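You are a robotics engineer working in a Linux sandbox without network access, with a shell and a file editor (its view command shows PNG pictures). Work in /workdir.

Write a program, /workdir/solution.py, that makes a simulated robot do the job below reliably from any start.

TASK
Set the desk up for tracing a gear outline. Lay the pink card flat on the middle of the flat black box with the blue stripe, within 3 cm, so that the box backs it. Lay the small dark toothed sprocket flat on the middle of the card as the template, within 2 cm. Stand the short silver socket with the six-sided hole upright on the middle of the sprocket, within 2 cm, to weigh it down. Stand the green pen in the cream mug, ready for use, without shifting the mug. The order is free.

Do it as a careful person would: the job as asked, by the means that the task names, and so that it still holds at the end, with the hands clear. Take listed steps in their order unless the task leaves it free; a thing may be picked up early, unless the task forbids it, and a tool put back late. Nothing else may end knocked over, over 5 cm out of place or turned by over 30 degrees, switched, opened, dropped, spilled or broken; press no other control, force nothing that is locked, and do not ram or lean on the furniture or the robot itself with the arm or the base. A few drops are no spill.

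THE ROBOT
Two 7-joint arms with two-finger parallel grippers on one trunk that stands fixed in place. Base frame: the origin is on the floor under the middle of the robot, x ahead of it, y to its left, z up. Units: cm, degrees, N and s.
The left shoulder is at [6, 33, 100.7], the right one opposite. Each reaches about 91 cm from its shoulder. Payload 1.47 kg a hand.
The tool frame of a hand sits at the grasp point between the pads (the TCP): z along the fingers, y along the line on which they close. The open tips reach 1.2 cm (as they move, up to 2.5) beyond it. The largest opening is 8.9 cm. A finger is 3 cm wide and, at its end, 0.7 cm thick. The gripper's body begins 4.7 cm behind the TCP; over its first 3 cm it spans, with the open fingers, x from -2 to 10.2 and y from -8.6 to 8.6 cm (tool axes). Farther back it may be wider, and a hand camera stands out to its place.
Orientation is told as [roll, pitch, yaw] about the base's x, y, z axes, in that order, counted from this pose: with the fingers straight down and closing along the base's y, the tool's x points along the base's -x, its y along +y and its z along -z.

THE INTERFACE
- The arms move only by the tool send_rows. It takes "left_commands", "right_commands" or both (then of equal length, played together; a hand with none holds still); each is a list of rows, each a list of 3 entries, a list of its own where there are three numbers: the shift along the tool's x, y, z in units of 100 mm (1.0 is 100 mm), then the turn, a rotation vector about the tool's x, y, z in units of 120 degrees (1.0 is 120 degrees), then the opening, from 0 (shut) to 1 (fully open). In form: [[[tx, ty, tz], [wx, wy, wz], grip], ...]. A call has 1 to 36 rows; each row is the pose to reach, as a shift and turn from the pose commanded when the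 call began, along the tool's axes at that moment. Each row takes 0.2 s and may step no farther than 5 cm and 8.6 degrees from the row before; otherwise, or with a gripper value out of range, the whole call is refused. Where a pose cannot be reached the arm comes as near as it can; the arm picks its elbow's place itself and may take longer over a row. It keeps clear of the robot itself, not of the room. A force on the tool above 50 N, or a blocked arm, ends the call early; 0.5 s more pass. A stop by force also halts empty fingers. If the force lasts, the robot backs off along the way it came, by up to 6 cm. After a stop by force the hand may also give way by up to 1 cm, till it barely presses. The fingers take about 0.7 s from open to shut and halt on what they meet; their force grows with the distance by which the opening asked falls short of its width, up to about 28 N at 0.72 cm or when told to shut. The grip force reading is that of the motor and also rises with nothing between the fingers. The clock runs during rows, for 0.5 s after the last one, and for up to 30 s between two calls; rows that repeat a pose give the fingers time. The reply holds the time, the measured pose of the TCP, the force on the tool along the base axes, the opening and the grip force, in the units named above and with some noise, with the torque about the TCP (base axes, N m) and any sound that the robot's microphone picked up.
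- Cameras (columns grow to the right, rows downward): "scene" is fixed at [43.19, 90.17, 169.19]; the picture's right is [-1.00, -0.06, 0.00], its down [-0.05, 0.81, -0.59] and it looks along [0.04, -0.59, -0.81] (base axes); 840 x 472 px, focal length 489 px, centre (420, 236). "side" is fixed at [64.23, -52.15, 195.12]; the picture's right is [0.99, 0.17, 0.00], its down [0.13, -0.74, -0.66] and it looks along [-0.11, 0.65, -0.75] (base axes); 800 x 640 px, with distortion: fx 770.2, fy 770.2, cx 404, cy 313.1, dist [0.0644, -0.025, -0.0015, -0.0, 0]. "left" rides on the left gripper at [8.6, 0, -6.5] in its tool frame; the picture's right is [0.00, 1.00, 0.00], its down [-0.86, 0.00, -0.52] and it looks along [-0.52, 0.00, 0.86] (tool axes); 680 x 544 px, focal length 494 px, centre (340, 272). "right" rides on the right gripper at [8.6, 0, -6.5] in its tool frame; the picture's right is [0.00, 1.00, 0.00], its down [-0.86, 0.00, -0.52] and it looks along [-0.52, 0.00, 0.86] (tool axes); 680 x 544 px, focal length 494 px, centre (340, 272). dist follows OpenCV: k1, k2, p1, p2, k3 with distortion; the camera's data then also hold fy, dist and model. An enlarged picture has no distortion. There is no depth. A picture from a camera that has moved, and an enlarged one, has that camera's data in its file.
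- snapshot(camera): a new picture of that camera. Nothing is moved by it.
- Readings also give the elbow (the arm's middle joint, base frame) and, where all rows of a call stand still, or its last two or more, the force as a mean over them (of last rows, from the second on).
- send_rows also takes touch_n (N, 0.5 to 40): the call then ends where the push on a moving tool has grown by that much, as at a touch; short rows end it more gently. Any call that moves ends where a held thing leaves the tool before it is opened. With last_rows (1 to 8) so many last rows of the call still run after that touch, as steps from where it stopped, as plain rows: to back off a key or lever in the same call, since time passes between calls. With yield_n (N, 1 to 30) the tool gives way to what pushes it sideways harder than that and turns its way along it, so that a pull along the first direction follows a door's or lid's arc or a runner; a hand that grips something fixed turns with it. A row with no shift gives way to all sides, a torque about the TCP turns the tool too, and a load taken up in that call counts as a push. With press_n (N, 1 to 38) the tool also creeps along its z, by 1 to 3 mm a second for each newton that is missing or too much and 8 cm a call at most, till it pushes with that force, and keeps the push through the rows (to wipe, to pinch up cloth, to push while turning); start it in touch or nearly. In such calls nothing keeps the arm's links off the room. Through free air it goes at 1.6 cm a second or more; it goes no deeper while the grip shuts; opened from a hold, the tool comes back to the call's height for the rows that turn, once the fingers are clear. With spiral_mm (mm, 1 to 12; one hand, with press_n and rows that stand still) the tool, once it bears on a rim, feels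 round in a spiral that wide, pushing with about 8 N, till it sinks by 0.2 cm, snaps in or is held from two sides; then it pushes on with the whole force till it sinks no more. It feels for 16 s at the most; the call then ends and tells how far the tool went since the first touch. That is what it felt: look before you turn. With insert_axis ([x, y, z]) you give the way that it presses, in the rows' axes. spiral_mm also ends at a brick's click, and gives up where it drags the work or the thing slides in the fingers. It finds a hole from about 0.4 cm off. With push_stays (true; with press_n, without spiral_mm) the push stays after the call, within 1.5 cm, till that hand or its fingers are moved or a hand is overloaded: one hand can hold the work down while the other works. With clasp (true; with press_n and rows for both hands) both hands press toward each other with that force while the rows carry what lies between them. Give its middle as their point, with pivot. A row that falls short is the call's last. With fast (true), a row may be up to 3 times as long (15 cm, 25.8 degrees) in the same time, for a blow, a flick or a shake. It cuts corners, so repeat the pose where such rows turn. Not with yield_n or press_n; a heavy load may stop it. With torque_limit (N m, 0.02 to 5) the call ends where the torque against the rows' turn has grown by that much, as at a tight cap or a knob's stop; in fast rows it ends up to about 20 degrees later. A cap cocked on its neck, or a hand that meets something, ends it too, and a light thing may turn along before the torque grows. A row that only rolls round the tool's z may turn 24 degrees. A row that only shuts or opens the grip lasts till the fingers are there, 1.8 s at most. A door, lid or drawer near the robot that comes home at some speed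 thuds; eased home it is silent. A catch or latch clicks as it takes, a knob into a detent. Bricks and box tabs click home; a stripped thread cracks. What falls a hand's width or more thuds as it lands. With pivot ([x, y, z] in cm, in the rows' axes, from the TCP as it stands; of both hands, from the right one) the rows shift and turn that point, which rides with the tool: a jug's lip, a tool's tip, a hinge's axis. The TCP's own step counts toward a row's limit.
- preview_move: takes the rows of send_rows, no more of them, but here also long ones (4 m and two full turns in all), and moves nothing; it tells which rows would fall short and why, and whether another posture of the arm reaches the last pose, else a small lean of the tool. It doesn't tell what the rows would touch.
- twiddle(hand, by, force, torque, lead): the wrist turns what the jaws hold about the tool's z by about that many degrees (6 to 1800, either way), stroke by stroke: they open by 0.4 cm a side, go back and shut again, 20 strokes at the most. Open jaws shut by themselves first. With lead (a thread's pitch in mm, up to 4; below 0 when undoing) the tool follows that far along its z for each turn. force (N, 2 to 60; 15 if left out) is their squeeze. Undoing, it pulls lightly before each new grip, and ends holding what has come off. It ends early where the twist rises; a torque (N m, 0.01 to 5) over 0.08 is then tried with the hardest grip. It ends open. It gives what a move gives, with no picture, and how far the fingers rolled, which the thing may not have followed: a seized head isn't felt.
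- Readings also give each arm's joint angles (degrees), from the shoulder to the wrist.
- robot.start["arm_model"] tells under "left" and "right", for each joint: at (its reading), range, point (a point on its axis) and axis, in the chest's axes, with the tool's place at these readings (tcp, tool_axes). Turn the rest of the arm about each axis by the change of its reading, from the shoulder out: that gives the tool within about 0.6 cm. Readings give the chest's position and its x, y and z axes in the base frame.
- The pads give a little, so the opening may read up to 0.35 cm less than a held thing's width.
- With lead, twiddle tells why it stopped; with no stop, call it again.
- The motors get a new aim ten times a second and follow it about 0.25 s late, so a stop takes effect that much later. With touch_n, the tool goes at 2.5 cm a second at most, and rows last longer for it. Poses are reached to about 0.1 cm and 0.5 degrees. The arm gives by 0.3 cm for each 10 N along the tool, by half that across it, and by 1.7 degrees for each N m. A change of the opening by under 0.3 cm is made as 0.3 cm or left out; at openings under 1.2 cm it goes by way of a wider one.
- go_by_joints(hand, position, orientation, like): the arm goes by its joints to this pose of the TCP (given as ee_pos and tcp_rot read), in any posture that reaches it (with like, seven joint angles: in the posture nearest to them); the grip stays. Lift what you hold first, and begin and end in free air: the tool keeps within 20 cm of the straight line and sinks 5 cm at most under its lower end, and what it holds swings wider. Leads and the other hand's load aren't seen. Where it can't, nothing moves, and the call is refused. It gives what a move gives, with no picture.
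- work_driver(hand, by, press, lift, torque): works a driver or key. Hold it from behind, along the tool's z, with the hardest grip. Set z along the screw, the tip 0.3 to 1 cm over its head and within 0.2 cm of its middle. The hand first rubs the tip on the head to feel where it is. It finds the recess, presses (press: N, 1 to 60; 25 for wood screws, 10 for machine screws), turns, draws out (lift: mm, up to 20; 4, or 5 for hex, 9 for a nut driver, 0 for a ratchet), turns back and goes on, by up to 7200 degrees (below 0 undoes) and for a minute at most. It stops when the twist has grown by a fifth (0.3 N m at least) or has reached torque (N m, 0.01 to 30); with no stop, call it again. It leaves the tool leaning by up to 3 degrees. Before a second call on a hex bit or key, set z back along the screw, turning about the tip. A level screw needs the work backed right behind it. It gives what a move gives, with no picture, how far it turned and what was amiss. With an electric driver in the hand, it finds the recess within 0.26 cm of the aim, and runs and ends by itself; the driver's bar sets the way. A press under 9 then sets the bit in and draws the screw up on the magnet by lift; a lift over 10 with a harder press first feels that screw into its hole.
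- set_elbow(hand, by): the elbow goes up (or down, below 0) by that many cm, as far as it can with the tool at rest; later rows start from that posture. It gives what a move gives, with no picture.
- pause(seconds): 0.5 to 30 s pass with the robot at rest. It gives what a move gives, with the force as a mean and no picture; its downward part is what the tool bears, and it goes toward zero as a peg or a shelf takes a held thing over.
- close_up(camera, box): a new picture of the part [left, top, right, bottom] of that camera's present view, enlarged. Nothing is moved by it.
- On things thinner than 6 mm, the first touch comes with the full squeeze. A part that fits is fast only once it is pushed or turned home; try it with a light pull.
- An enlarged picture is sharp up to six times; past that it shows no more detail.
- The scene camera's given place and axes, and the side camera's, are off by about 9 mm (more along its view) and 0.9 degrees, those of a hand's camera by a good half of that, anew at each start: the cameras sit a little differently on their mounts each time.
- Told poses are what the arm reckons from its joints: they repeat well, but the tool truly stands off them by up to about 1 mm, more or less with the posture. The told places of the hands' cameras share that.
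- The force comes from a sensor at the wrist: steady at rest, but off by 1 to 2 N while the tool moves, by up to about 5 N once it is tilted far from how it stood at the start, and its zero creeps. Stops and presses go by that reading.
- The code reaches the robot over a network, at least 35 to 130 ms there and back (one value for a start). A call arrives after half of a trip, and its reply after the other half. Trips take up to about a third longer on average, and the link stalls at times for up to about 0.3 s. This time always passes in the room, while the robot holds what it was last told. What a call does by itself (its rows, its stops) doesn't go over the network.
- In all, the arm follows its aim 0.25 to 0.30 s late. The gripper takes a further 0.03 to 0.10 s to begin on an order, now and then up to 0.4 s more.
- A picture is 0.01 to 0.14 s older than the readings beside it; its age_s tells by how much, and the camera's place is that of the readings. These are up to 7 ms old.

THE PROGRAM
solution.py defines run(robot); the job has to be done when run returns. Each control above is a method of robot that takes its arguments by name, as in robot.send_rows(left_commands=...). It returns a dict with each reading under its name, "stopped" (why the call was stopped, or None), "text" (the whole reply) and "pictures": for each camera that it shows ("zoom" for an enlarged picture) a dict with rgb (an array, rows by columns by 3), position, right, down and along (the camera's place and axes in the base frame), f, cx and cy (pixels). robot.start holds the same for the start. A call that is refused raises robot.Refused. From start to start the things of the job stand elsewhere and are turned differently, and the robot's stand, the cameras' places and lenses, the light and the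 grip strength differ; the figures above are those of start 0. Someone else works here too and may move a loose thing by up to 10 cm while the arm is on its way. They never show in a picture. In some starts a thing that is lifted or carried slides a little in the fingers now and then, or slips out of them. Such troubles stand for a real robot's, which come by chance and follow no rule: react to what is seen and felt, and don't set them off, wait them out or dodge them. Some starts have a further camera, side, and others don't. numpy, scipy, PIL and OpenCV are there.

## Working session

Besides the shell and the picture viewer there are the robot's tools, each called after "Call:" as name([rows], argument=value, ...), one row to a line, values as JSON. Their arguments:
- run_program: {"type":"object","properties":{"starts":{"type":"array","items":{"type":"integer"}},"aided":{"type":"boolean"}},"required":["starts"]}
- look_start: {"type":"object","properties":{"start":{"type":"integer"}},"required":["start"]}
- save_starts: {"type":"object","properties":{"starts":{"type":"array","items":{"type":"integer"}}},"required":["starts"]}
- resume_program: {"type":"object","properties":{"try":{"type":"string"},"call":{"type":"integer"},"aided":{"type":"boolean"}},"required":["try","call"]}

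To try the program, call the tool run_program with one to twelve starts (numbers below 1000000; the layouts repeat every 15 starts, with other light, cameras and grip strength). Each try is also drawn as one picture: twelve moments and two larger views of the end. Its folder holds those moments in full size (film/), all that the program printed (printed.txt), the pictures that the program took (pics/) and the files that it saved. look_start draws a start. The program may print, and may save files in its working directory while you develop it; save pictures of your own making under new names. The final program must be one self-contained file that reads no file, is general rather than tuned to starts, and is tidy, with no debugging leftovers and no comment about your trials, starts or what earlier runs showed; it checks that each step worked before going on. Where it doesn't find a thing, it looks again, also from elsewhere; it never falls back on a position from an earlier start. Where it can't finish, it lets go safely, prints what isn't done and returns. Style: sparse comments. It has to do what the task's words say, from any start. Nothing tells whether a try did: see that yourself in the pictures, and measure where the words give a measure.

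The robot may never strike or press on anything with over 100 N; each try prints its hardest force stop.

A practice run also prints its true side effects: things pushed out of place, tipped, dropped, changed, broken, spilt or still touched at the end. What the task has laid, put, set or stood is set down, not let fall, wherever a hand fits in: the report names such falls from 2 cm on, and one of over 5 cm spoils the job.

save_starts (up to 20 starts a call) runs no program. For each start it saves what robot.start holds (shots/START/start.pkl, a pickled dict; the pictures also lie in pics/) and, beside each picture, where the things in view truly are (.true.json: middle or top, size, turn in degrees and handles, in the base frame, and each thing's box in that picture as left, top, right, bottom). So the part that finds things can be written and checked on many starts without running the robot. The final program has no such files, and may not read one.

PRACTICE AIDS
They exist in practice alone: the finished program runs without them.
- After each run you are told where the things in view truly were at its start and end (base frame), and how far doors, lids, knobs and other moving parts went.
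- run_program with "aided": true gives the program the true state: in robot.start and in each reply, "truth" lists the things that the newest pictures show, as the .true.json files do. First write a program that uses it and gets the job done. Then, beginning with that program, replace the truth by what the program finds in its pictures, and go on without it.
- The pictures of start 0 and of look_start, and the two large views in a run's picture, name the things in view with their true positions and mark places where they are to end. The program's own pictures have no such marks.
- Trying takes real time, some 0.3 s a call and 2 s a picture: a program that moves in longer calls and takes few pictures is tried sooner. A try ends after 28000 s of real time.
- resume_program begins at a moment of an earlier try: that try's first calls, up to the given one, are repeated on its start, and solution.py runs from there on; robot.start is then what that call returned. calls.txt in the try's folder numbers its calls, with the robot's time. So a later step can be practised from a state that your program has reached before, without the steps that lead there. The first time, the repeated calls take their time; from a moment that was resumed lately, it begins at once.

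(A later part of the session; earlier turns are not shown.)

```bash
cd /workdir && cat src/20_arm.py src/30_camera.py
```

```text
# ---------------------------------------------------------------- moving

JOINT_WEIGHTS = np.array([1.0, 1.0, 0.8, 0.8, 0.6, 0.6, 0.3])


@dataclass
class Approach:
    """Tool poses from free air to where the work is done."""
    poses: list
    opening: float
    touches: tuple = ()
    load: np.ndarray = None
    cost: float = 0.0
    tag: object = None
    joints: np.ndarray = None


class Arm:
    def __init__(self, robot, side, readings, room):
        self.robot, self.side, self.readings, self.room = robot, side, readings, room
        self.chain = Chain(robot.start, side)
        self.sign = 1 if side == "left" else -1
        self.other = None
        self.grip = min(1.0, self.opening / FULL_OPENING)
        self.commanded = self.pose
        self.held = self.load = None
        self.random = np.random.default_rng(0)

    @property
    def pose(self):
        facing = Rotation.from_euler("xyz", self.readings[f"{self.side}_tcp_rot"], degrees=True)
        return np.array(self.readings[f"{self.side}_ee_pos"]), facing.as_matrix() @ FINGERS_DOWN

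    @property
    def joints(self):
        return np.array(self.readings[f"{self.side}_joint angles"])

    @property
    def opening(self):
        return self.readings[f"{self.side}_opening"]

    @property
    def resting(self):
        return np.array([30.0 * self.sign * self.chain.axes[0, 2], -40, 0, 100, 0, 105, 0])

    @property
    def parked(self):
        return np.abs(self.joints - self.resting).max() < 8

    def spheres(self, joints=None):
        tcp, tool, points, axes = self.chain.forward(self.joints if joints is None else joints)
        hand = np.vstack([hand_spheres(FULL_OPENING), finger_spheres(self.opening)])
        return np.vstack([self.chain.column, self.chain.links(points, axes, tcp, tool)[0],
                          carried(hand, tcp, tool)[0]])

    def hand_gap(self, tcp, tool, opening, touches=(), load=None):
        tips = finger_spheres(opening) if load is None else np.vstack([finger_spheres(opening), load])
        return np.minimum(self.room.gap(carried(hand_spheres(opening), tcp, tool), touches[:1]),
                          self.room.gap(carried(tips, tcp, tool), touches) + 0.5)

    def gap(self, joints, opening, touches=(), load=None, other=None):
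        """Clearance of whole postures from the room and from the robot itself."""
        tcp, tool, points, axes = self.chain.forward(joints)
        links = self.chain.links(points, axes, tcp, tool)
        hand = carried(np.vstack([hand_spheres(opening), [0, 0, 0, opening / 2 + 2]]), tcp, tool)
        whole = np.concatenate([links, hand], 1)
        return np.min([
            self.hand_gap(tcp, tool, opening, touches, load),
            self.room.gap(links),
            (trunk_distance(whole[..., :3]) - whole[..., 3]).min(1),
            sphere_gap(whole[:, 5:], self.chain.column),
            sphere_gap(hand, links[:, :6]) + 1.0,
            sphere_gap(whole, self.other.spheres(other)) - 1.0,
        ], 0)

    def rank(self, approaches, near=None):
        """The approaches that this arm can follow, each with its best posture, cheapest first."""
        near = self.joints if near is None else near
        usable = []
        for one in approaches:
            tcp, tool = (np.array(part) for part in zip(*one.poses))
            reachable = norm(tcp - 24.7 * tool[:, :, 2] - self.chain.shoulder).max() < 72.5
            if reachable and self.hand_gap(tcp, tool, one.opening, one.touches, one.load).min() > 0.4:
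                usable.append(one)
        if not usable:
            return []
        tcp, tool = (np.array([[pose[i] for pose in one.poses] for one in usable]) for i in (0, 1))
        seeds = self.chain.seeds(tcp[:, -1], tool[:, -1])
        seeds = np.concatenate([seeds, np.tile(near, (len(usable), 1, 1))], 1)
        owner = np.repeat(np.arange(len(usable)), seeds.shape[1])
        joints, good = self.chain.solve(seeds.reshape(-1, 7), tcp[owner, -1], tool[owner, -1], 30)
        joints, track = wrap(joints), []
        for k in reversed(range(tcp.shape[1])):
            moved, reached = self.chain.solve(joints, tcp[owner, k], tool[owner, k], 10)
            good &= reached & (np.abs(moved - joints).max(1) < 50)
            joints = moved
            track.append(joints)
        track = np.stack(track, 1)
        margin = np.minimum(track - self.chain.low, self.chain.high - track).min(1)
        good &= margin.min(1) > 0.5
        ranked = []
        for index in np.unique(owner[good]):
            one, rows = usable[index], np.flatnonzero(good & (owner == index))
            gap = self.gap(track[rows].reshape(-1, 7), one.opening, one.touches, one.load, self.other.resting)
            gap = gap.reshape(len(rows), -1).min(1)
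            elbow = self.chain.forward(joints[rows])[2][:, 3, 2] - self.chain.shoulder[2]
            cost = (one.cost + 12 * np.exp(-gap / 1.3) + 4 * np.exp(-margin[rows] / 8).sum(1)
                    + np.maximum(0, 16 - elbow) / 6 + norm((joints[rows] - near) * JOINT_WEIGHTS) / 60)
            cost[gap < 0.4] = np.inf
            if np.isfinite(cost.min()):
                ranked.append(replace(one, cost=float(cost.min()), joints=joints[rows[cost.argmin()]]))
        return sorted(ranked, key=lambda one: one.cost)

    def route(self, goal, opening):
        """Postures joined by clear straight lines in joint space, found on a lazily checked roadmap."""
        start = self.joints
        end_gaps = self.gap(np.array([start, goal]), opening, load=self.load)

        def clear(joints):
            needed = np.full(len(joints), 3.0)
            for end, gap in zip((start, goal), end_gaps):
                needed = np.minimum(needed, gap - 0.4 + norm((joints - end) * JOINT_WEIGHTS) / 12)
            fine = self.gap(joints, opening, load=self.load) >= needed
            if self.load is not None:
                ends = self.chain.forward(np.array([start, goal]))[0]
                tcp = self.chain.forward(joints)[0]
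                fine &= (tcp[:, 0] > min(self.room.front + 4, ends[:, 0].min() - 0.5))
            return fine

        def passable(a, b):
            count = 2 + int(norm((b - a) * JOINT_WEIGHTS) / 1.5)
            return clear(np.linspace(a, b, count)).all()

        if passable(start, goal):
            return [goal]
        for spread in (12.0, 25.0, 45.0):
            nodes = start + (goal - start) * self.random.random((240, 1))
            nodes += self.random.normal(0, 1, nodes.shape) * spread * self.random.random((240, 1))
            nodes = np.clip(nodes, self.chain.low, self.chain.high)
            nodes = np.vstack([start, goal, nodes[clear(nodes)][:120]])
            lengths = norm((nodes[:, None] - nodes) * JOINT_WEIGHTS) + 15
            queue, parent, checks = [(0.0, 0.0, 0, 0)], {}, 0
            while queue and 1 not in parent and checks < 900:
                _, so_far, node, before = heapq.heappop(queue)
                if node in parent:
                    continue
                checks += 1
                if node == 0 or passable(nodes[before], nodes[node]):
                    parent[node] = before
                    for nxt in set(range(len(nodes))) - set(parent):
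                        total = so_far + lengths[node, nxt]
                        heapq.heappush(queue, (total + 1.5 * lengths[nxt, 1] * (nxt != 1), total, nxt, node))
            if 1 in parent:
                path = [1]
                while parent[path[0]]:
                    path.insert(0, parent[path[0]])
                return list(nodes[path])
        raise Setback(f"no clear way for the {self.side} arm")

    def travel(self, goal):
        if np.abs(goal - self.joints).max() < 0.5:
            return
        for waypoint in self.route(goal, self.opening):
            self._hop(waypoint)

    def park(self):
        if not self.parked:
            self.travel(self.resting)

    def go(self, approach):
        self.other.park()
        self.travel(approach.joints)

    def _hop(self, goal):
        """Go by the joints, in steps small enough for the arm to take the straight way."""
        start = self.joints
        way, tools = self.chain.forward(np.linspace(start, goal, 9))[:2]
        size = np.abs((goal - start) * JOINT_WEIGHTS).max()
        sag = min(way[0, 2], way[-1, 2]) - way[:, 2].min()
        if size < 60 and sag < 2.5 and norm(way - np.linspace(way[0], way[-1], 9)).max() < 9:
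            facing = Rotation.from_matrix(tools[-1] @ FINGERS_DOWN).as_euler("xyz", degrees=True)
            try:
                reply = self.robot.go_by_joints(hand=self.side, position=way[-1].tolist(),
                                                orientation=facing.tolist(), like=goal.tolist())
            except self.robot.Refused as refusal:
                if size < 10:
                    raise Setback(f"the {self.side} arm refused a move: {refusal}")
            else:
                if self._take(reply, (way[-1], tools[-1])):
                    raise Setback(f"the {self.side} arm was stopped: {reply['stopped']}")
                return
        self._hop((start + goal) / 2)
        self._hop(goal)

    def _take(self, reply, target):
        self.readings.update(reply)
        tcp, tool = self.pose
        arrived = norm(tcp - target[0]) < 0.25 and angle_between(tool, target[1]) < 1.0
        self.commanded = target if arrived and not reply["stopped"] else (tcp, tool)
        return reply["stopped"]

    def play(self, rows, **options):
        """Play rows of (position, axes, grip); returns why they were stopped, if they were."""
        for first in range(0, len(rows), 36):
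            batch = rows[first:first + 36]
            origin, frame = self.commanded
            commands = [[(frame.T @ (tcp - origin) / 10).tolist(),
                         (Rotation.from_matrix(frame.T @ tool).as_rotvec(degrees=True) / 120).tolist(),
                         float(grip)] for tcp, tool, grip in batch]
            try:
                reply = self.robot.send_rows(**{f"{self.side}_commands": commands}, **options)
            except self.robot.Refused as refusal:
                raise Setback(f"the {self.side} arm refused a move: {refusal}")
            self.grip = batch[-1][2]
            stopped = self._take(reply, batch[-1][:2])
            if stopped:
                return stopped
        return None

    def rows(self, poses, stride=3.0, swing=6.0, opening=None):
        steps = [step for a, b in zip([self.commanded, *poses], poses) for step in between(a, b, stride, swing)]
        last = self.grip if opening is None else min(1.0, opening / FULL_OPENING)
        return [(*step, grip) for step, grip in zip(steps, np.linspace(self.grip, last, len(steps) + 1)[1:])]

    def move(self, *poses, stride=3.0, opening=None):
        stopped = self.play(self.rows(poses, stride, opening=opening))
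        if stopped:
            raise Setback(f"the {self.side} arm was stopped: {stopped}")
        if norm(self.pose[0] - poses[-1][0]) > 0.7:
            raise Setback(f"the {self.side} arm fell short")

    def feel(self, pose, force=2.5, stride=0.4):
        """Go slowly towards the pose; returns whether something was touched on the way."""
        stopped = self.play(self.rows([pose], stride, 2.0), touch_n=force)
        if stopped and "force" not in stopped:
            raise Setback(f"the {self.side} arm was stopped: {stopped}")
        return bool(stopped)

    def set_opening(self, opening):
        grip = min(1.0, opening / FULL_OPENING)
        if abs(grip - self.grip) > 0.01:
            self.play([(*self.commanded, grip)])

    def shut(self):
        self.play([(*self.commanded, 0.0)])
        self.play([(*self.commanded, 0.0)] * 2)

    def take(self, thing, grip):
        self.held, self.load = (thing, grip), held_spheres(thing, grip)

    def release(self, opening, steps=6):
        self.held = self.load = None
        grips = np.linspace(self.opening + 0.4, opening, steps) / FULL_OPENING
        self.play([(*self.commanded, min(grip, 1.0)) for grip in grips])


# ---------------------------------------------------------------- cameras

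BEHIND = -1e4


def ramp(values, zero, one):
    return np.clip((values - zero) / (one - zero), 0, 1).astype(np.float32)


def tones(rgb):
    """Log brightness, warmth (red over blue) and greenness of each pixel."""
    red, green, blue = cv2.split(np.log(cv2.GaussianBlur(rgb.astype(np.float32), (0, 0), 0.8) + 3))
    return cv2.merge([green, red - blue, green - (red + blue) / 2])


class Picture:
    """A hand camera's picture, as maps of colours told apart from the desk's brown."""

    def __init__(self, data, camera, pose, opening, desk_tone=None, load=None):
        self.camera = camera
        self.rgb = np.ascontiguousarray(data["rgb"], np.uint8)
        self.told_eye = np.array(data["position"], float)
        self.told_axes = Rotation.from_matrix(np.array([data["right"], data["down"], data["along"]]).T).as_matrix()
        self.lens = np.array([[data["f"], 0, data["cx"] - 0.5], [0, data["f"], data["cy"] - 0.5], [0, 0, 1]])
        self.pose, self.opening, self.load = pose, opening, load
        self.set_mount(np.zeros(6))
        self.mask_hand(0.7)

        raw = tones(self.rgb)
        some = raw[::4, ::4].reshape(-1, 3)
        brown = some[(some[:, 1] > 0.42) & (np.abs(some[:, 2] - 0.1) < 0.1)]
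        self.desk_tone = np.median(brown, 0) if len(brown) > 1500 or desk_tone is None else desk_tone
        light, warm, green = cv2.split(raw - self.desk_tone)
        cool, blue, pink = ramp(warm, -0.12, -0.26), ramp(warm, -0.9, -1.2), ramp(green, -0.14, -0.26)
        pink *= ramp(light, -0.8, -0.5) * (1 - blue)
        leafy = ramp(green, 0.09, 0.2)
        dark = np.maximum(cool * ramp(light, -0.1, -0.35), ramp(light, -1.0, -1.3)) * (1 - pink)
        self.maps = {
            "light": light, "pink": pink, "blue": blue, "green": leafy,
            "dark": dark * (1 - blue) * (1 - leafy),
            "black or blue": np.maximum(dark, blue),
            "grey": ramp(warm, -0.15, -0.3) * (1 - blue) * (1 - pink) * (1 - leafy),
            "cream": ramp(warm, -0.05, -0.13) * ramp(warm, -0.55, -0.4) * ramp(light, -0.2, 0.1) * (1 - pink),
            "desk": ramp(np.abs(warm), 0.2, 0.12) * ramp(np.abs(green), 0.09, 0.05) * ramp(light, -1.3, -1.0),
        }

    def mask_hand(self, margin):
        tcp, tool = self.pose
        reach, pad = tip_reach(self.opening), self.opening / 2
        shapes = [np.array(list(itertools.product(
            (-1.5 - margin, 1.5 + margin), (side * (pad - margin), side * (pad + thickness + margin)), (-3.5, end + margin))))
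            for side in (1, -1) for thickness, end in ((0.7, reach), (1.4, reach - 1.0))]
        if self.load is not None:
            corners = np.vstack([np.eye(3), -np.eye(3)])
            shapes.append((self.load[:, None, :3] + corners * (self.load[:, None, 3:] + 0.5)).reshape(-1, 3))
        self.unblocked = np.ones(self.rgb.shape[:2], np.uint8)
        for shape in shapes:
            pixels = self.pixels(tcp + shape @ tool.T)
            pixels = np.clip(pixels[pixels[:, 0] != BEHIND], -5000, 5000)
            if len(pixels) > 2:
                cv2.fillConvexPoly(self.unblocked, cv2.convexHull(pixels.astype(np.int32)), 0)

    def set_mount(self, mount):
        self.eye = self.told_eye + self.told_axes @ mount[:3]
        self.axes = self.told_axes @ turn(mount[3:], 1.0)

    def pixels(self, points):
        seen = (points - self.eye) @ self.axes
        depth = seen[..., 2:]
        return np.where(depth > 1, seen[..., :2] / np.maximum(depth, 1) * self.lens.diagonal()[:2] + self.lens[:2, 2], BEHIND)

    def rays(self, pixels):
        flat = (pixels - self.lens[:2, 2]) / self.lens.diagonal()[:2]
        rays = np.concatenate([flat, np.ones_like(flat[..., :1])], -1) @ self.axes.T
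        return rays / norm(rays)[..., None]

    def on_level(self, pixels, z):
        rays = self.rays(np.asarray(pixels, float))
        return self.eye + rays * (z - self.eye[2]) / np.minimum(rays[..., 2:], -0.02)

    def sample(self, image, points, nearest=False):
        """Values of an image of this picture's size where the points appear; zero outside it."""
        at = self.pixels(points).astype(np.float32).reshape(-1, 2)
        padded = np.pad(at, ((0, -len(at) % 256), (0, 0))).reshape(-1, 256, 2)
        values = cv2.remap(image, padded, None, cv2.INTER_NEAREST if nearest else cv2.INTER_LINEAR)
        return values.reshape(-1, *image.shape[2:])[:len(at)].reshape(*points.shape[:-1], *image.shape[2:])


def closest_points(eyes, rays):
    """For pairs of rays (2, n, 3): the midpoints where they pass each other and their miss in radians."""
    base, normal = eyes[1] - eyes[0], np.cross(*rays)
    reach = [(np.cross(base, ray) * normal).sum(1) / ((normal ** 2).sum(1) + 1e-9) for ray in rays[::-1]]
    middle = (eyes[0] + rays[0] * reach[0][:, None] + eyes[1] + rays[1] * reach[1][:, None]) / 2
    return middle, (base * normal).sum(1) / (norm(normal) + 1e-9) / np.maximum(np.hypot(*reach), 10.0)


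class Calibration:
    """How each hand camera truly sits on its mount, and the desk's height, from features seen twice."""

    def __init__(self, pictures):
        self.pictures = pictures
        features = [self._features(picture) for picture in pictures]
        matches = []
        for i, j in itertools.combinations(range(len(pictures)), 2):
            (at, codes, bare), (other_at, other_codes, other_bare) = features[i], features[j]
            if min(len(at), len(other_at)) > 2 and norm(pictures[i].eye - pictures[j].eye) > 6:
                matches += [((i, j), (at[best.queryIdx], other_at[best.trainIdx]),
                             bare[best.queryIdx] and other_bare[best.trainIdx])
                            for best, second in cv2.BFMatcher().knnMatch(codes, other_codes, k=2)
                            if best.distance < 0.75 * second.distance]
        if len(matches) < 40:
            raise Setback("too little was seen twice to find the desk")
        owners, pixels, self.bare = (np.array(part) for part in zip(*matches))
        self.owners, self.pixels = owners.T, pixels.transpose(1, 0, 2)
        self.values = np.zeros(12)
        for gate, noise in ((0.04, 0.006), (0.012, 0.002), (0.005, 0.0012)):
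            self._adjust(gate, noise)
        heights = np.sort(self._meet(self.values)[0][self._on_desk(), 2])
        crowd = np.searchsorted(heights, heights + 0.8) - np.searchsorted(heights, heights - 0.8)
        if crowd.max(initial=0) < 8:
            raise Setback("the desk's top was not found")
        self.level = float(np.median(heights[np.abs(heights - heights[crowd.argmax()]) < 1.2]))

    @staticmethod
    def _features(picture):
        """Keypoints, their descriptors and whether each lies on the bare desk."""
        grey = cv2.GaussianBlur(cv2.cvtColor(picture.rgb, cv2.COLOR_RGB2GRAY), (0, 0), 0.8)
        bare = (cv2.blur(picture.maps["desk"], (15, 15)) > 0.85).astype(np.uint8)
        light = cv2.GaussianBlur(picture.maps["light"], (0, 0), 1.5)
        stains = np.clip(128 + 700 * (light - cv2.GaussianBlur(light, (0, 0), 14)), 0, 255).astype(np.uint8)
        at, codes, flags = [], [], []
        for image, flag in ((cv2.createCLAHE(2.0, (4, 4)).apply(grey), False), (stains, True)):
            keys, found = cv2.SIFT_create(900, contrastThreshold=0.015).detectAndCompute(
                image, picture.unblocked * (bare == flag))
            if keys:
                at += [key.pt for key in keys]
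                codes += list(found)
                flags += [flag] * len(keys)
        return np.array(at) - 0.25, np.array(codes), flags

    def mount(self, side):
        return self.values[:6] if side == "left" else self.values[6:]

    def _meet(self, values):
        eyes, rays = np.empty((2, *self.owners.shape, 3))
        for i, picture in enumerate(self.pictures):
            picture.set_mount(values[:6] if picture.camera == "left" else values[6:])
            mine = self.owners == i
            eyes[mine], rays[mine] = picture.eye, picture.rays(self.pixels[mine])
        return closest_points(eyes, rays)

    def _on_desk(self):
        points, miss = self._meet(self.values)
        return self.bare & (np.abs(miss) < 0.005) & (points[:, 2] > 50)

    def _adjust(self, gate, noise, flat=None, level=0.0):
        kept = np.abs(self._meet(self.values)[1]) < gate
        spread = np.tile([0.4, 0.4, 0.6, 0.5, 0.5, 0.5], 2)

        def misfits(values):
            points, miss = self._meet(values)
            off = [] if flat is None else (points[flat, 2] - level) / 0.3
            return np.concatenate([np.arcsinh(2 * np.concatenate([miss[kept] / noise, off])) / 2, 2 * values / spread])

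        self.values = optimize.least_squares(misfits, self.values).x
        self._meet(self.values)

    def pin_level(self, level):
        """Refine the mounts with the desk's height as it was felt."""
        flat = self._on_desk() & (np.abs(self._meet(self.values)[0][:, 2] - self.level) < 1.5)
        self._adjust(0.005, 0.0012, flat, level)
        self.level = level
```

```bash
cd /workdir && cat src/40_find.py
```

```text
# ---------------------------------------------------------------- finding things

@dataclass
class Cue:
    """Pairs of points on a thing between which a map should fall by `step`."""
    colour: str
    inner: np.ndarray
    outer: np.ndarray
    step: float = 1.0
    weight: float = 1.0


def across(points, normals, widths):
    return tuple(np.concatenate([points + sign * width * normals for width in widths]) for sign in (-1, 1))


def circle(radius, z, count=24):
    normals = along(np.arange(count) * 360.0 / count)
    return normals * radius + Z * z, normals


def rectangle(length, width, z, counts):
    points, normals = [], []
    for sign in (1, -1):
        for normal, run, out, span, count in ((Y, X, width, length, counts[0]), (X, Y, length, width, counts[1])):
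            points += [sign * normal * out / 2 + run * t * span + Z * z for t in np.linspace(-0.44, 0.44, count)]
            normals += [sign * normal] * count
    return np.array(points), np.array(normals)


def cues(name, eye=None, coarse=False):
    """What a thing looks like. With the eye in its own frame, its outline follows the sides in view."""
    length, width, height = SIZES[name]

    def outline(points, normals):
        if eye is None:
            return points, normals
        return np.where((((eye - points) * normals).sum(1) > 0)[:, None], points * [1, 1, 0], points), normals

    if name == "card":
        return [Cue("pink", *across(*rectangle(length, width, height, (6, 6)), [1.0] if coarse else [0.15, 0.6]))]
    if name == "box":
        slant = np.array([1.0, 0.457, 0.0]) / np.hypot(1, 0.457)
        spine = np.array([[-2.1 - 0.457 * y, y, height] for y in np.linspace(-5.8, 5.8, 7)])
        stripe = across(np.vstack([spine + 1.68 * slant, spine - 1.68 * slant]), np.repeat([slant, -slant], 7, 0),
                        [1.4] if coarse else [0.2, 0.8])
        sides = across(*outline(*rectangle(length, width, height, (8, 6))), [2.5] if coarse else [0.2, 0.8])
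        return [Cue("black or blue", *sides, weight=2.0), Cue("blue", *stripe)]
    if name == "pen":
        def flanks(xs):
            spine = np.array([[x, 0, 0.5] for x in xs])
            return np.vstack([spine, spine] if coarse else [spine + Y * 0.25, spine - Y * 0.25]), \
                np.vstack([spine + Y * 1.1, spine - Y * 1.1])
        ends = np.array([[end + way * gap, 0, 0.85] for gap in (-0.2, -0.7, 0.2, 0.7) for end, way in ((1.9, 1), (-6.1, -1))])
        return [Cue("green", *flanks([-5.4, -4.2, -3, -2, -0.4, 1.2]), weight=2.0), Cue("green", ends[:4], ends[4:]),
                Cue("dark", *flanks([2.6, 3.6, 4.6]))]
    if name == "sprocket":
        teeth = np.arange(13) * 360.0 / 13
        disc = Cue("dark", circle(2.5, height, 13)[0], circle(4.2, height / 2, 13)[0])
        notches = [np.vstack([along(angles) * radius for radius in radii]) + Z * height / 2 for angles, radii in
                   ((teeth, (3.05, 3.35)), (teeth + 180 / 13, (3.25, 3.45)))]
        return [disc] if coarse else [disc, Cue("light", *notches[::-1], step=0.4, weight=2.0)]
    if name == "socket":
        flats = along(np.arange(6) * 60.0 + 30)
        spots = np.vstack([flats * 1.39 + np.cross(Z, flats) * t + Z * height for t in (-0.4, 0, 0.4)])
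        top = Cue("grey", circle(1.5 if coarse else 1.8, height, 16)[0], circle(2.7 if coarse else 2.4, height, 16)[0])
        hole = Cue("light", *across(spots, -np.tile(flats, (3, 1)), [0.17]), step=0.15)
        return [top] if coarse else [top, hole]
    rim, normals = circle(3.73, height)
    gap = 0.7 if coarse else 0.5
    return [Cue("light", np.vstack([rim, rim]), np.vstack([rim + gap * normals, rim - gap * normals]), step=0.25),
            Cue("cream", rim, circle(7.5, height)[0], weight=0.5)]


# Key colour, its distance from the middle at most, grid, yaw period, yaw step, least score.
SEARCH = {
    "box": ("blue", 6.0, 1.5, 360.0, 10.0, 0.66),
    "card": ("pink", 4.0, 1.0, 180.0, 12.0, 0.62),
    "pen": ("green", 1.0, 0.4, 360.0, 6.0, 0.62),
    "sprocket": ("dark", 1.5, 0.6, 360.0 / 13, None, 0.62),
    "socket": ("grey", 1.5, 0.4, 60.0, None, 0.68),
    "mug": ("cream", 4.5, 0.35, 0.0, None, 0.62),
}
STACK = ("box", "card", "sprocket", "socket")


def rate(picture, marks, feet, yaws):
    """For each pose: how well the cues hold where they can be seen, and the share that can be seen."""
    east, north = along(yaws)[:, None], along(yaws + 90)[:, None]
    total, seen, weights = 0.0, 0.0, sum(cue.weight for cue in marks)
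    for cue in marks:
        local = np.vstack([cue.inner, cue.outer])
        points = feet[:, None] + local[:, :1] * east + local[:, 1:2] * north + local[:, 2:] * Z
        layers = cv2.merge([picture.maps[cue.colour], picture.unblocked.astype(np.float32)])
        inner, outer = np.split(picture.sample(layers, points), 2, 1)
        visible = np.minimum(inner[..., 1], outer[..., 1]) > 0.99
        fall = np.clip((inner[..., 0] - outer[..., 0]) / cue.step, -0.5, 1)
        total = total + cue.weight / weights * (fall * visible).mean(1)
        seen = seen + cue.weight / weights * visible.mean(1)
    return total / np.maximum(seen, 0.05), seen


def merit(score, seen):
    return score * seen + 0.35 * (1 - seen)


def refine(picture, thing, span):
    """The best-fitting pose near the given one, and the share of the thing that is in view."""
    period, stride = SEARCH[thing.name][3:5]
    swing = stride or period / 2
    steps = np.linspace(-1, 1, 7)
    while span > 0.08:
        moves = np.array(list(itertools.product(steps, steps, steps if period else [0.0])))
        feet, yaws = thing.foot + moves * [span, span, 0], thing.yaw + moves[:, 2] * swing
        score, seen = rate(picture, cues(thing.name, thing.local(picture.eye)), feet, yaws)
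        worth = merit(score, seen)
        near_best = worth > worth.max() - 0.004
        middle = moves[near_best].mean(0)
        best = np.flatnonzero(near_best)[norm(moves[near_best] - middle).argmin()]
        thing = Thing(thing.name, feet[best], float(yaws[best]), float(score[best]))
        span, swing = span * 0.45, swing * 0.5
    return thing, float(seen[best])


def support(room, name, points):
    """Height of what the named thing would rest on with its middle at each point."""
    heights = np.full(points.shape[:-1], room.level)
    below = STACK[:STACK.index(name)] if name in STACK else ("box",) * (name == "pen")
    for other in below:
        if other in room.things:
            thing = room.things[other]
            heights = np.where(thing.covers(points), np.maximum(heights, thing.top[2]), heights)
    return heights


def detect(picture, room, name, least_seen=0.7):
    """The named thing as this picture shows it, or None."""
    colour, reach, grid, period, stride, least = SEARCH[name]
    xs, ys = np.arange(room.front - 4, room.back, grid), np.arange(*room.ends, grid)
    feet = np.stack([*np.meshgrid(xs, ys), np.zeros((len(ys), len(xs)))], -1)
    feet[..., 2] = support(room, name, feet)
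    keyed = picture.sample(picture.maps[colour] * picture.unblocked, feet + Z * SIZES[name][2]) > 0.5
    feet = feet[ndimage.maximum_filter(keyed, 2 * int(reach / grid) + 1)]
    if name != "mug" and "mug" in room.things:
        feet = feet[~room.things["mug"].covers(feet)]
    if not len(feet):
        return None
    yaws = np.arange(0, period, stride) if stride else np.zeros(1)
    marks = cues(name, coarse=True)
    worth = np.array([merit(*rate(picture, marks, feet, np.full(len(feet), yaw))) for yaw in yaws])
    fits = []
    for _ in range(4):
        turned, spot = np.unravel_index(worth.argmax(), worth.shape)
        if worth[turned, spot] < 0.3:
            break
        fits.append(refine(picture, Thing(name, feet[spot], yaws[turned]), max(0.6, 1.6 * grid)))
        close = norm(feet - feet[spot]) < 3.0
        worth[np.ix_(np.abs(wrap(yaws - yaws[turned], period or 360)) < 40, close)] = -1
    fits = [fit for fit in fits if fit[0].score > least and fit[1] >= least_seen]
    if not fits:
        return None
    thing, seen = max(fits, key=lambda fit: merit(fit[0].score, fit[1]))
    if name == "mug":
        thing.yaw = handle_bearing(picture, thing)
    return replace(thing, score=float(merit(thing.score, seen)))


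def handle_bearing(picture, mug):
    angles = np.arange(0, 360, 5.0)
    spine = mug.foot + np.stack([along(angles) * r + Z * z for r, z in ((5, 8.3), (5.8, 8.3), (6.6, 7.8))], 1)
    aside = along(angles + 90)[:, None] * 1.8
    light, left, right = (picture.sample(picture.maps["light"], spine + side * aside) for side in (0, 1, -1))
    ridge = np.clip(light - left, -0.3, 0.3) + np.clip(light - right, -0.3, 0.3)
    return float(angles[(ridge + picture.sample(picture.maps["cream"], spine)).mean(1).argmax()])


def green_within_rim(picture, mug):
    """The area of the mug's mouth, in square cm, that shows green."""
    spots = np.stack(np.meshgrid(*[np.arange(-3.9, 4, 0.1)] * 2, 0.0), -1).reshape(-1, 3)
    green = picture.sample(picture.maps["green"] * picture.unblocked, mug.top + spots[norm(spots) < 3.9])
    return float((green > 0.5).sum() * 0.01)


def desk_mask(picture):
    return (cv2.blur(picture.maps["desk"], (3, 3)) > 0.5).astype(np.uint8) * picture.unblocked


def measure_desk(room, pictures):
    """Set the desk's front edge, back and ends from where the pictures show its top."""
    cell = 0.2
    xs, ys = np.arange(15, 120, cell), np.arange(-90, 95, 1.0)
    plane = np.stack([*np.meshgrid(xs, ys), np.full((len(ys), len(xs)), room.level)], -1)
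    tops, fronts = [], []
    for picture in pictures:
        top = ndimage.binary_opening(picture.sample(desk_mask(picture), plane, True), np.ones((3, 11)))
        seen = ndimage.minimum_filter(picture.sample(picture.unblocked, plane, True), (3, 21)) > 0
        tops.append(top)
        first = top.argmax(1)
        rows = top.any(1) & seen[np.arange(len(ys)), first] & (xs[first] < picture.eye[0])
        fronts += list(xs[first[rows]] - cell / 2)
    labels, _ = ndimage.label(np.any(tops, 0))
    if not labels.any() or len(fronts) < 15:
        raise Setback("the desk's front edge was not found")
    top = labels == np.bincount(labels[labels > 0]).argmax()
    rows = np.flatnonzero(top.sum(1) * cell > 8)
    fronts = np.array(fronts)
    room.front = float(np.median(fronts[fronts < np.percentile(fronts, 25) + 1.5]))
    room.back = float(np.percentile(xs[len(xs) - 1 - top[rows, ::-1].argmax(1)], 80))
    room.ends = (float(ys[rows[0]] - 3), float(ys[rows[-1]] + 3))


def map_clutter(room, pictures):
    """Whatever else stands on the desk: the columns of space through which no picture has seen its top."""
    xs, ys = np.arange(room.front + 1, room.back - 1.5), np.arange(*room.ends)
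    plane = np.stack([*np.meshgrid(xs, ys), np.full((len(ys), len(xs)), room.level)], -1)
    if room.heights is None:
        room.heights = np.full(plane.shape[:2], 35)
    for thing in room.things.values():
        room.heights[thing.covers(plane, 2.0 if thing.name == "mug" else 1.2)] = 0
    if "mug" in room.things:
        room.heights[norm(plane - room.things["mug"].place(5.8 * X)) < 3.0] = 0
    for picture in pictures:
        mask = cv2.morphologyEx(desk_mask(picture), cv2.MORPH_CLOSE, np.ones((7, 7), np.uint8)) * picture.unblocked
        for height in range(room.heights.max()):
            room.heights[(room.heights > height) & (picture.sample(mask, plane + Z * height, True) > 0)] = height
    heights = ndimage.grey_opening(room.heights, (2, 2))
    room.clutter = cKDTree(np.vstack([plane[heights > height] + Z * (height + 0.5) for height in range(35)] + [-100 * Z]))
```

```bash
cd /workdir && cat src/50_look.py src/60_work.py
```

```text
# ---------------------------------------------------------------- looking

# For the left hand, mirrored for the right: the camera's place, the heading and the slant of its view.
FIRST_VIEWS = (((40, 6, 128), 145, 0), ((58, 12, 138), 170, -8), ((56, 42, 138), 195, -8), ((41, 52, 130), 200, 0))


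def view_pose(eye, heading, slant):
    tool = aim(heading, slant - CAMERA_SLANT)
    return np.asarray(eye, float) - tool @ CAMERA_MOUNT, tool


def backed(pose, distance):
    return pose[0] - pose[1][:, 2] * distance, pose[1]


def raised(pose, height):
    return pose[0] + Z * height, pose[1]


class Lookout:
    """Keeps the room's model up to date with the hand cameras."""

    def __init__(self, robot):
        self.robot, self.room = robot, Room()
        readings = dict(robot.start)
        self.arms = left, right = [Arm(robot, side, readings, self.room) for side in ("left", "right")]
        left.other, right.other = right, left
        self.things = self.room.things
        self.last_seen = {}
        self.calibration = None
        self.desk_tones = {}

    def best(self, approaches, arms=None):
        """The arm and the approach that cost least, or None."""
        found = [(arm, ranked[0]) for arm in arms or self.arms for ranked in [arm.rank(approaches)] if ranked]
        return min(found, key=lambda pair: pair[1].cost + 2 * pair[0].parked, default=None)

    def photograph(self, arm, reply=None):
        data = (reply or self.robot.snapshot(camera=arm.side))["pictures"][arm.side]
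        picture = Picture(data, arm.side, arm.pose, arm.opening, self.desk_tones.get(arm.side), arm.load)
        self.desk_tones[arm.side] = picture.desk_tone
        if self.calibration:
            picture.set_mount(self.calibration.mount(arm.side))
            picture.mask_hand(0.25)
        return picture

    def survey(self):
        pictures = [self.photograph(arm, self.robot.start) for arm in self.arms if arm.side in self.robot.start["pictures"]]
        for arm in self.arms[::-1]:
            for eye, heading, slant in FIRST_VIEWS:
                pose = view_pose(np.multiply(eye, [1, arm.sign, 1]), heading * arm.sign, slant)
                for approach in arm.rank([Approach([pose], arm.opening)])[:1]:
                    arm.go(approach)
                    pictures.append(self.photograph(arm))
        calibration = Calibration(pictures)
        self._model(pictures, calibration.level)
        calibration.pin_level(self._feel_desk())
        self._model(pictures, calibration.level)
        self.calibration = calibration

    def _model(self, pictures, level):
        self.room.level, self.room.heights = level, None
        for picture in pictures:
            picture.mask_hand(0.25)
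        measure_desk(self.room, pictures)
        self.things.clear()
        for name in ("box", "mug", "card", "pen", "sprocket", "socket"):
            found = [thing for picture in pictures for thing in [detect(picture, self.room, name)] if thing]
            if found:
                self.note(max(found, key=lambda thing: thing.score))
        map_clutter(self.room, pictures)

    def free_spots(self, near, skip=(), room_needed=7.0):
        """Places on the bare desk, those near the given one and with room around them first."""
        room = self.room
        grid = np.meshgrid(np.arange(room.front + 8, room.back - 8, 2.0), np.arange(*room.ends, 2.0), room.level)
        spots = np.stack(grid, -1).reshape(-1, 3)
        free = room.distance(spots + Z * 0.5, ("desk", *skip))
        cost = norm(spots[:, :2] - near[:2]) - 3 * np.minimum(free, 11.0)
        return [spots[i] for i in np.argsort(cost) if free[i] > room_needed]

    def _feel_desk(self):
        for spot in self.free_spots(np.array([45.0, 15.0]), room_needed=4.5)[:200:10]:
            downs = [(spot + Z * tip_reach(3.6), aim(heading)) for heading in range(0, 360, 30)]
            found = self.best([Approach([raised(down, 7), raised(down, 1.5), down], 3.6, ("", "desk")) for down in downs])
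            if found:
                arm, approach = found
                arm.go(approach)
                arm.move(raised(approach.poses[-1], 2.5), opening=3.6)
                touched = arm.feel(raised(approach.poses[-1], -2.5), stride=0.25)
                level = arm.pose[0][2] - tip_reach(3.6)
                arm.move(approach.poses[0])
                if touched:
                    return level
        raise Setback("the desk's top was not felt")

    def note(self, thing):
        self.things[thing.name] = self.last_seen[thing.name] = thing
        return thing

    def sight(self, picture, name, least_seen=0.6):
        thing = detect(picture, self.room, name, least_seen)
        return thing and self.note(thing)

    def watch(self, arm, name, least_seen=0.5):
        """The thing as the hand's camera shows it once it lies still; None, and forgotten, if it is not in view."""
        before = self.things.get(name)
        for _ in range(5):
            seen = self.sight(self.photograph(arm), name, least_seen)
            if not seen and not before or seen and before and apart(seen.foot, before.foot) < 0.5:
                break
            before = seen
            self.robot.pause(seconds=0.6)
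        if not seen:
            self.things.pop(name, None)
        return seen

    def view(self, point, distance=30.0):
        """A picture of the point from about that far, taken as nearly from above as an arm manages."""
        busy = [arm for arm in self.arms if arm.held]
        load = busy[0].load if busy else None
        for slants in ((0, -12, 12), (-25, 25, -38, -50)):
            views = []
            for slant, heading in itertools.product(slants, range(0, 360, 30)):
                eye = point - distance * aim(heading, slant)[:, 2]
                views.append(Approach([view_pose(eye, heading, slant)], FULL_OPENING, (), load, abs(slant) / 15))
            found = self.best(views, busy)
            if found:
                arm, approach = found
                arm.go(approach)
                if not busy:
                    arm.set_opening(FULL_OPENING)
                return self.photograph(arm)
        return None

    def search(self, name):
        """Look for a thing where it was last seen, then all over the desk."""
        room = self.room
        self.things.pop(name, None)
        places = [np.array([x, y, room.level]) for x in (room.front + 14, room.back - 16)
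                  for y in np.arange(room.ends[0] + 14, room.ends[1], 24.0)]
        last = self.last_seen[name].foot if name in self.last_seen else np.array([room.front + 25, 15, room.level])
        for place in [last] + sorted(places, key=lambda place: apart(place, last)):
            picture = self.view(place, 36.0)
            if picture and self.sight(picture, name):
                map_clutter(room, [picture])
                return self.things[name]
        raise Setback(f"the {name} was not found")

    def find(self, name):
        return self.things.get(name) or self.search(name)


# ---------------------------------------------------------------- picking and placing

# Width between the pads, opening on the way in, and height of the fingertips above the thing's foot.
GRIPS = {"pen": (1.1, 3.6, 0.06), "sprocket": (7.2, FULL_OPENING, 0.06), "socket": (4.2, 7.1, 0.7)}
LEANS = {"pen": (0, 10, 20), "sprocket": (0, -8, 8, -15, 15, -22), "socket": (0, -10, 10, -20, 20, -30, -40, -50)}
PEN_GRIP = 4.6
HOVER = 10.0


def tips_on(point, heading, lean, opening):
    """The tool pose whose fingertips come down on the point's level, with the point between their lowest parts."""
    tool, side = aim(heading, lean), 1.0 if lean >= 0 else -1.0
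    corner = point - side * along(heading) * np.interp(abs(lean), [0, 12, 45], [1.5, 0.6, 0.0])
    return corner - tool @ [1.5 * side, 0, tip_reach(opening)], tool


def moved_with(pose, before, after):
    """The tool pose that keeps its place on a thing that went from before to after."""
    spin = turn(Z, after.yaw - before.yaw)
    return after.foot + spin @ (pose[0] - before.foot), spin @ pose[1]


class Handler(Lookout):
    """Takes things from above and sets them down."""

    def beneath(self, point):
        return ("desk", *(name for name in STACK if name in self.things and self.things[name].covers(point)))

    def reach(self, arm, approaches):
        """Go to the beginning of the best of the approaches; returns its poses."""
        for approach in arm.rank(approaches):
            arm.go(approach)
            return approach.poses
        raise Setback(f"the {arm.side} arm has no way to set its load down")

    def bring(self, arm, name, approaches_to):
        """Bring the load before the named thing; returns the poses that lead on to it as it now stands."""
        for _ in range(4):
            target = self.find(name)
            poses = self.reach(arm, approaches_to(target))
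            seen = self.watch(arm, name, 0.4)
            if seen and apart(seen.foot, target.foot) < 1.5:
                return [(tcp + seen.foot - target.foot, tool) for tcp, tool in poses]
        raise Setback(f"the {name} could not be kept in view")

    def grasps(self, thing, lean):
        width, opening, clearance = GRIPS[thing.name]
        if thing.name == "pen":
            holds = [(thing.place(-PEN_GRIP * X), thing.yaw)]
        elif thing.name == "sprocket":
            # Two teeth face each other squarely when a tooth or a notch points along the heading.
            holds = [(thing.foot + along(heading) * 0.44 * (-1) ** k * (lean != 0), heading)
                     for k in range(26) for heading in [thing.yaw + k * 180 / 13]]
        else:
            holds = [(thing.foot, heading) for heading in np.arange(0, 360, 15.0)]
        poses = [tips_on(point + Z * clearance, heading, lean, width) for point, heading in holds]
        return [Approach([backed(pose, HOVER), backed(pose, 4.0), pose], opening,
                         (thing.name, *self.beneath(thing.foot)), cost=abs(lean) / 8) for pose in poses]

    def settings(self, thing, grip, foot):
        """Ways to set a thing, held in this pose, down as it stood before."""
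        load, touches = held_spheres(thing, grip), (thing.name, *self.beneath(foot))
        poses = [moved_with(grip, thing, replace(thing, foot=foot, yaw=yaw)) for yaw in np.arange(0, 360, 15.0)]
        return [Approach([backed(pose, 14.0), backed(pose, 7.0), raised(pose, 1.0), pose], GRIPS[thing.name][1],
                         touches, load) for pose in poses]

    def insertions(self, pen, grip, mug):
        """Ways to lower the pen, held in this pose, tip first into the mug."""
        load, tip = held_spheres(pen, grip), pen.place([pen.size[0] / 2, 0, 0.5])

        def pose(tip_at, heading, slant):
            spin = turn(Z, heading + 180) @ turn(Y, 90 - slant) @ turn(Z, -pen.yaw)
            return tip_at + spin @ (grip[0] - tip), spin @ grip[1]

        approaches = []
        for heading, slant in itertools.product(range(0, 360, 15), (0, 12)):
            inside = pose(mug.foot + Z * 0.7 - along(heading) * 4.5 * np.tan(np.radians(slant)), heading, slant)
            # Pitched down on the way, so that the fingers do not hide the mug.
            aside = pose(mug.top + Z * 3.5 - along(heading) * 17.0, heading, 44 - angle_between(grip[1], aim(pen.yaw)))
            approaches.append(Approach([aside, raised(inside, mug.size[2] + 2.0), raised(inside, 5.0), inside],
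                                       GRIPS["pen"][1], ("pen", "mug", "desk"), load, (12 - slant) / 12))
        return approaches

    def plan_grasp(self, thing, sequel):
        """The arm and grasp from which one of the sequel's approaches can best follow, or None."""
        plans = []
        for lean in LEANS[thing.name]:
            if plans and min(plan[0] for plan in plans) < abs(lean) / 8 + 9:
                break
            for arm in self.arms:
                for grasp in arm.rank(self.grasps(thing, lean))[:1]:
                    for after in arm.rank(sequel(grasp.poses[-1]), grasp.joints)[:1]:
                        plans.append((grasp.cost + after.cost, arm, grasp))
        return min(plans, key=lambda plan: plan[0])[1:] if plans else None

    def grasp(self, arm, approach, thing):
        """Take the thing by the planned approach, following it if it lies a little differently."""
        name, (width, opening, clearance) = thing.name, GRIPS[thing.name]
        arm.go(approach)
        arm.set_opening(opening)
        pose = approach.poses[-1]
        for distance in (HOVER, 4.0):
            arm.move(backed(pose, distance))
            seen = self.watch(arm, name)
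            if not seen:
                raise Setback(f"the {name} is no longer where it was")
            turned = wrap(seen.yaw - thing.yaw, SEARCH[name][3]) * (name != "socket")
            if apart(seen.foot, thing.foot) > 1.5 or abs(turned) > 15:
                raise Setback(f"the {name} has moved")
            seen = replace(seen, yaw=thing.yaw + turned)
            pose, thing = moved_with(pose, thing, seen), seen
        if name == "socket":
            arm.move(backed(pose, 3.6))
            if arm.feel(pose, 4.0, 0.5):
                raise Setback("the fingers met something on the way to the socket")
        else:
            # The fingertips advance as they shut: feel the surface, then rise by that much.
            rise = clearance + (tip_reach(width) - tip_reach(opening)) * -pose[1][2, 2]
            arm.move(raised(pose, thing.size[2] + 0.4 - rise), stride=1.5)
            if arm.feel(raised(pose, -rise - 0.6), stride=0.2):
                felt = arm.pose[0][2] + rise - pose[0][2]
                if felt > 0.4:
                    raise Setback(f"the fingers came down on the {name}")
                pose, thing = raised(pose, felt), replace(thing, foot=thing.foot + Z * felt)
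            arm.move(pose)
        arm.shut()
        if abs(arm.opening - width + 0.1) > 0.5:
            arm.set_opening(opening)
            raise Setback(f"the fingers did not close on the {name}")
        del self.things[name]
        arm.take(thing, pose)
        arm.move(raised(pose, 1.0), stride=0.5)
        arm.move(backed(raised(pose, 1.0), 6.0), stride=2.0)

    def set_down(self, arm, poses):
        thing, grip = arm.held
        hover, half_way, above, pose = poses
        arm.move(half_way, above, stride=2.0)
        if not arm.feel(raised(pose, -0.8), stride=0.15):
            raise Setback(f"nothing took the {thing.name}'s weight")
        spin = pose[1] @ grip[1].T
        self.note(replace(thing, foot=pose[0] + spin @ (thing.foot - grip[0]), yaw=thing.yaw + bearing(spin[:, 0])))
        arm.release(GRIPS[thing.name][1])
        arm.move(above, half_way, hover, stride=2.0)
        self.watch(arm, thing.name)

    def set_aside(self, thing):
        """Move a thing to a free place that both hands reach."""
        middle = np.array([self.room.front + 20, 0.0])
        for foot in self.free_spots(middle, (thing.name,), thing.size[0] / 2 + 3.5)[:90:6]:
            plan = apart(foot, thing.foot) > 6 and self.plan_grasp(thing, lambda grip: self.settings(thing, grip, foot))
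            if plan:
                self.grasp(*plan, thing)
                return self.set_down(plan[0], self.reach(plan[0], self.settings(*plan[0].held, foot)))
        raise Setback(f"the {thing.name} is out of reach")

    def stack(self, name, onto):
        thing, below = self.find(name), self.find(onto)
        plan = self.plan_grasp(thing, lambda grip: self.settings(thing, grip, below.top))
        if not plan:
            return self.set_aside(thing)
        arm = plan[0]
        self.grasp(*plan, thing)
        self.set_down(arm, self.bring(arm, onto, lambda below: self.settings(*arm.held, below.top)))

    def stand_pen(self):
        pen, mug = self.find("pen"), self.find("mug")
        plan = self.plan_grasp(pen, lambda grip: self.insertions(pen, grip, mug))
        if not plan:
            return self.set_aside(pen)
        arm = plan[0]
        self.grasp(*plan, pen)
        aside, above, _, inside = self.bring(arm, "mug", lambda mug: self.insertions(*arm.held, mug))
        arm.move(above, stride=2.0)
        if arm.feel(raised(inside, 1.5), 2.5, 0.5):
            raise Setback("the pen met something on its way into the mug")
        arm.feel(raised(inside, -1.2), 1.5, 0.15)
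        arm.release(3.0)
        self.room.pen_in_mug = True
        self.last_seen["pen"] = replace(pen, foot=self.things["mug"].foot)
        arm.move(raised(inside, 6.0), stride=1.0)
        arm.move(above, aside)
        self.check_pen(self.photograph(arm))

    def check_pen(self, picture):
        mug = self.sight(picture, "mug", 0.4)
        self.room.pen_in_mug = bool(mug) and green_within_rim(picture, mug) > 0.3
```

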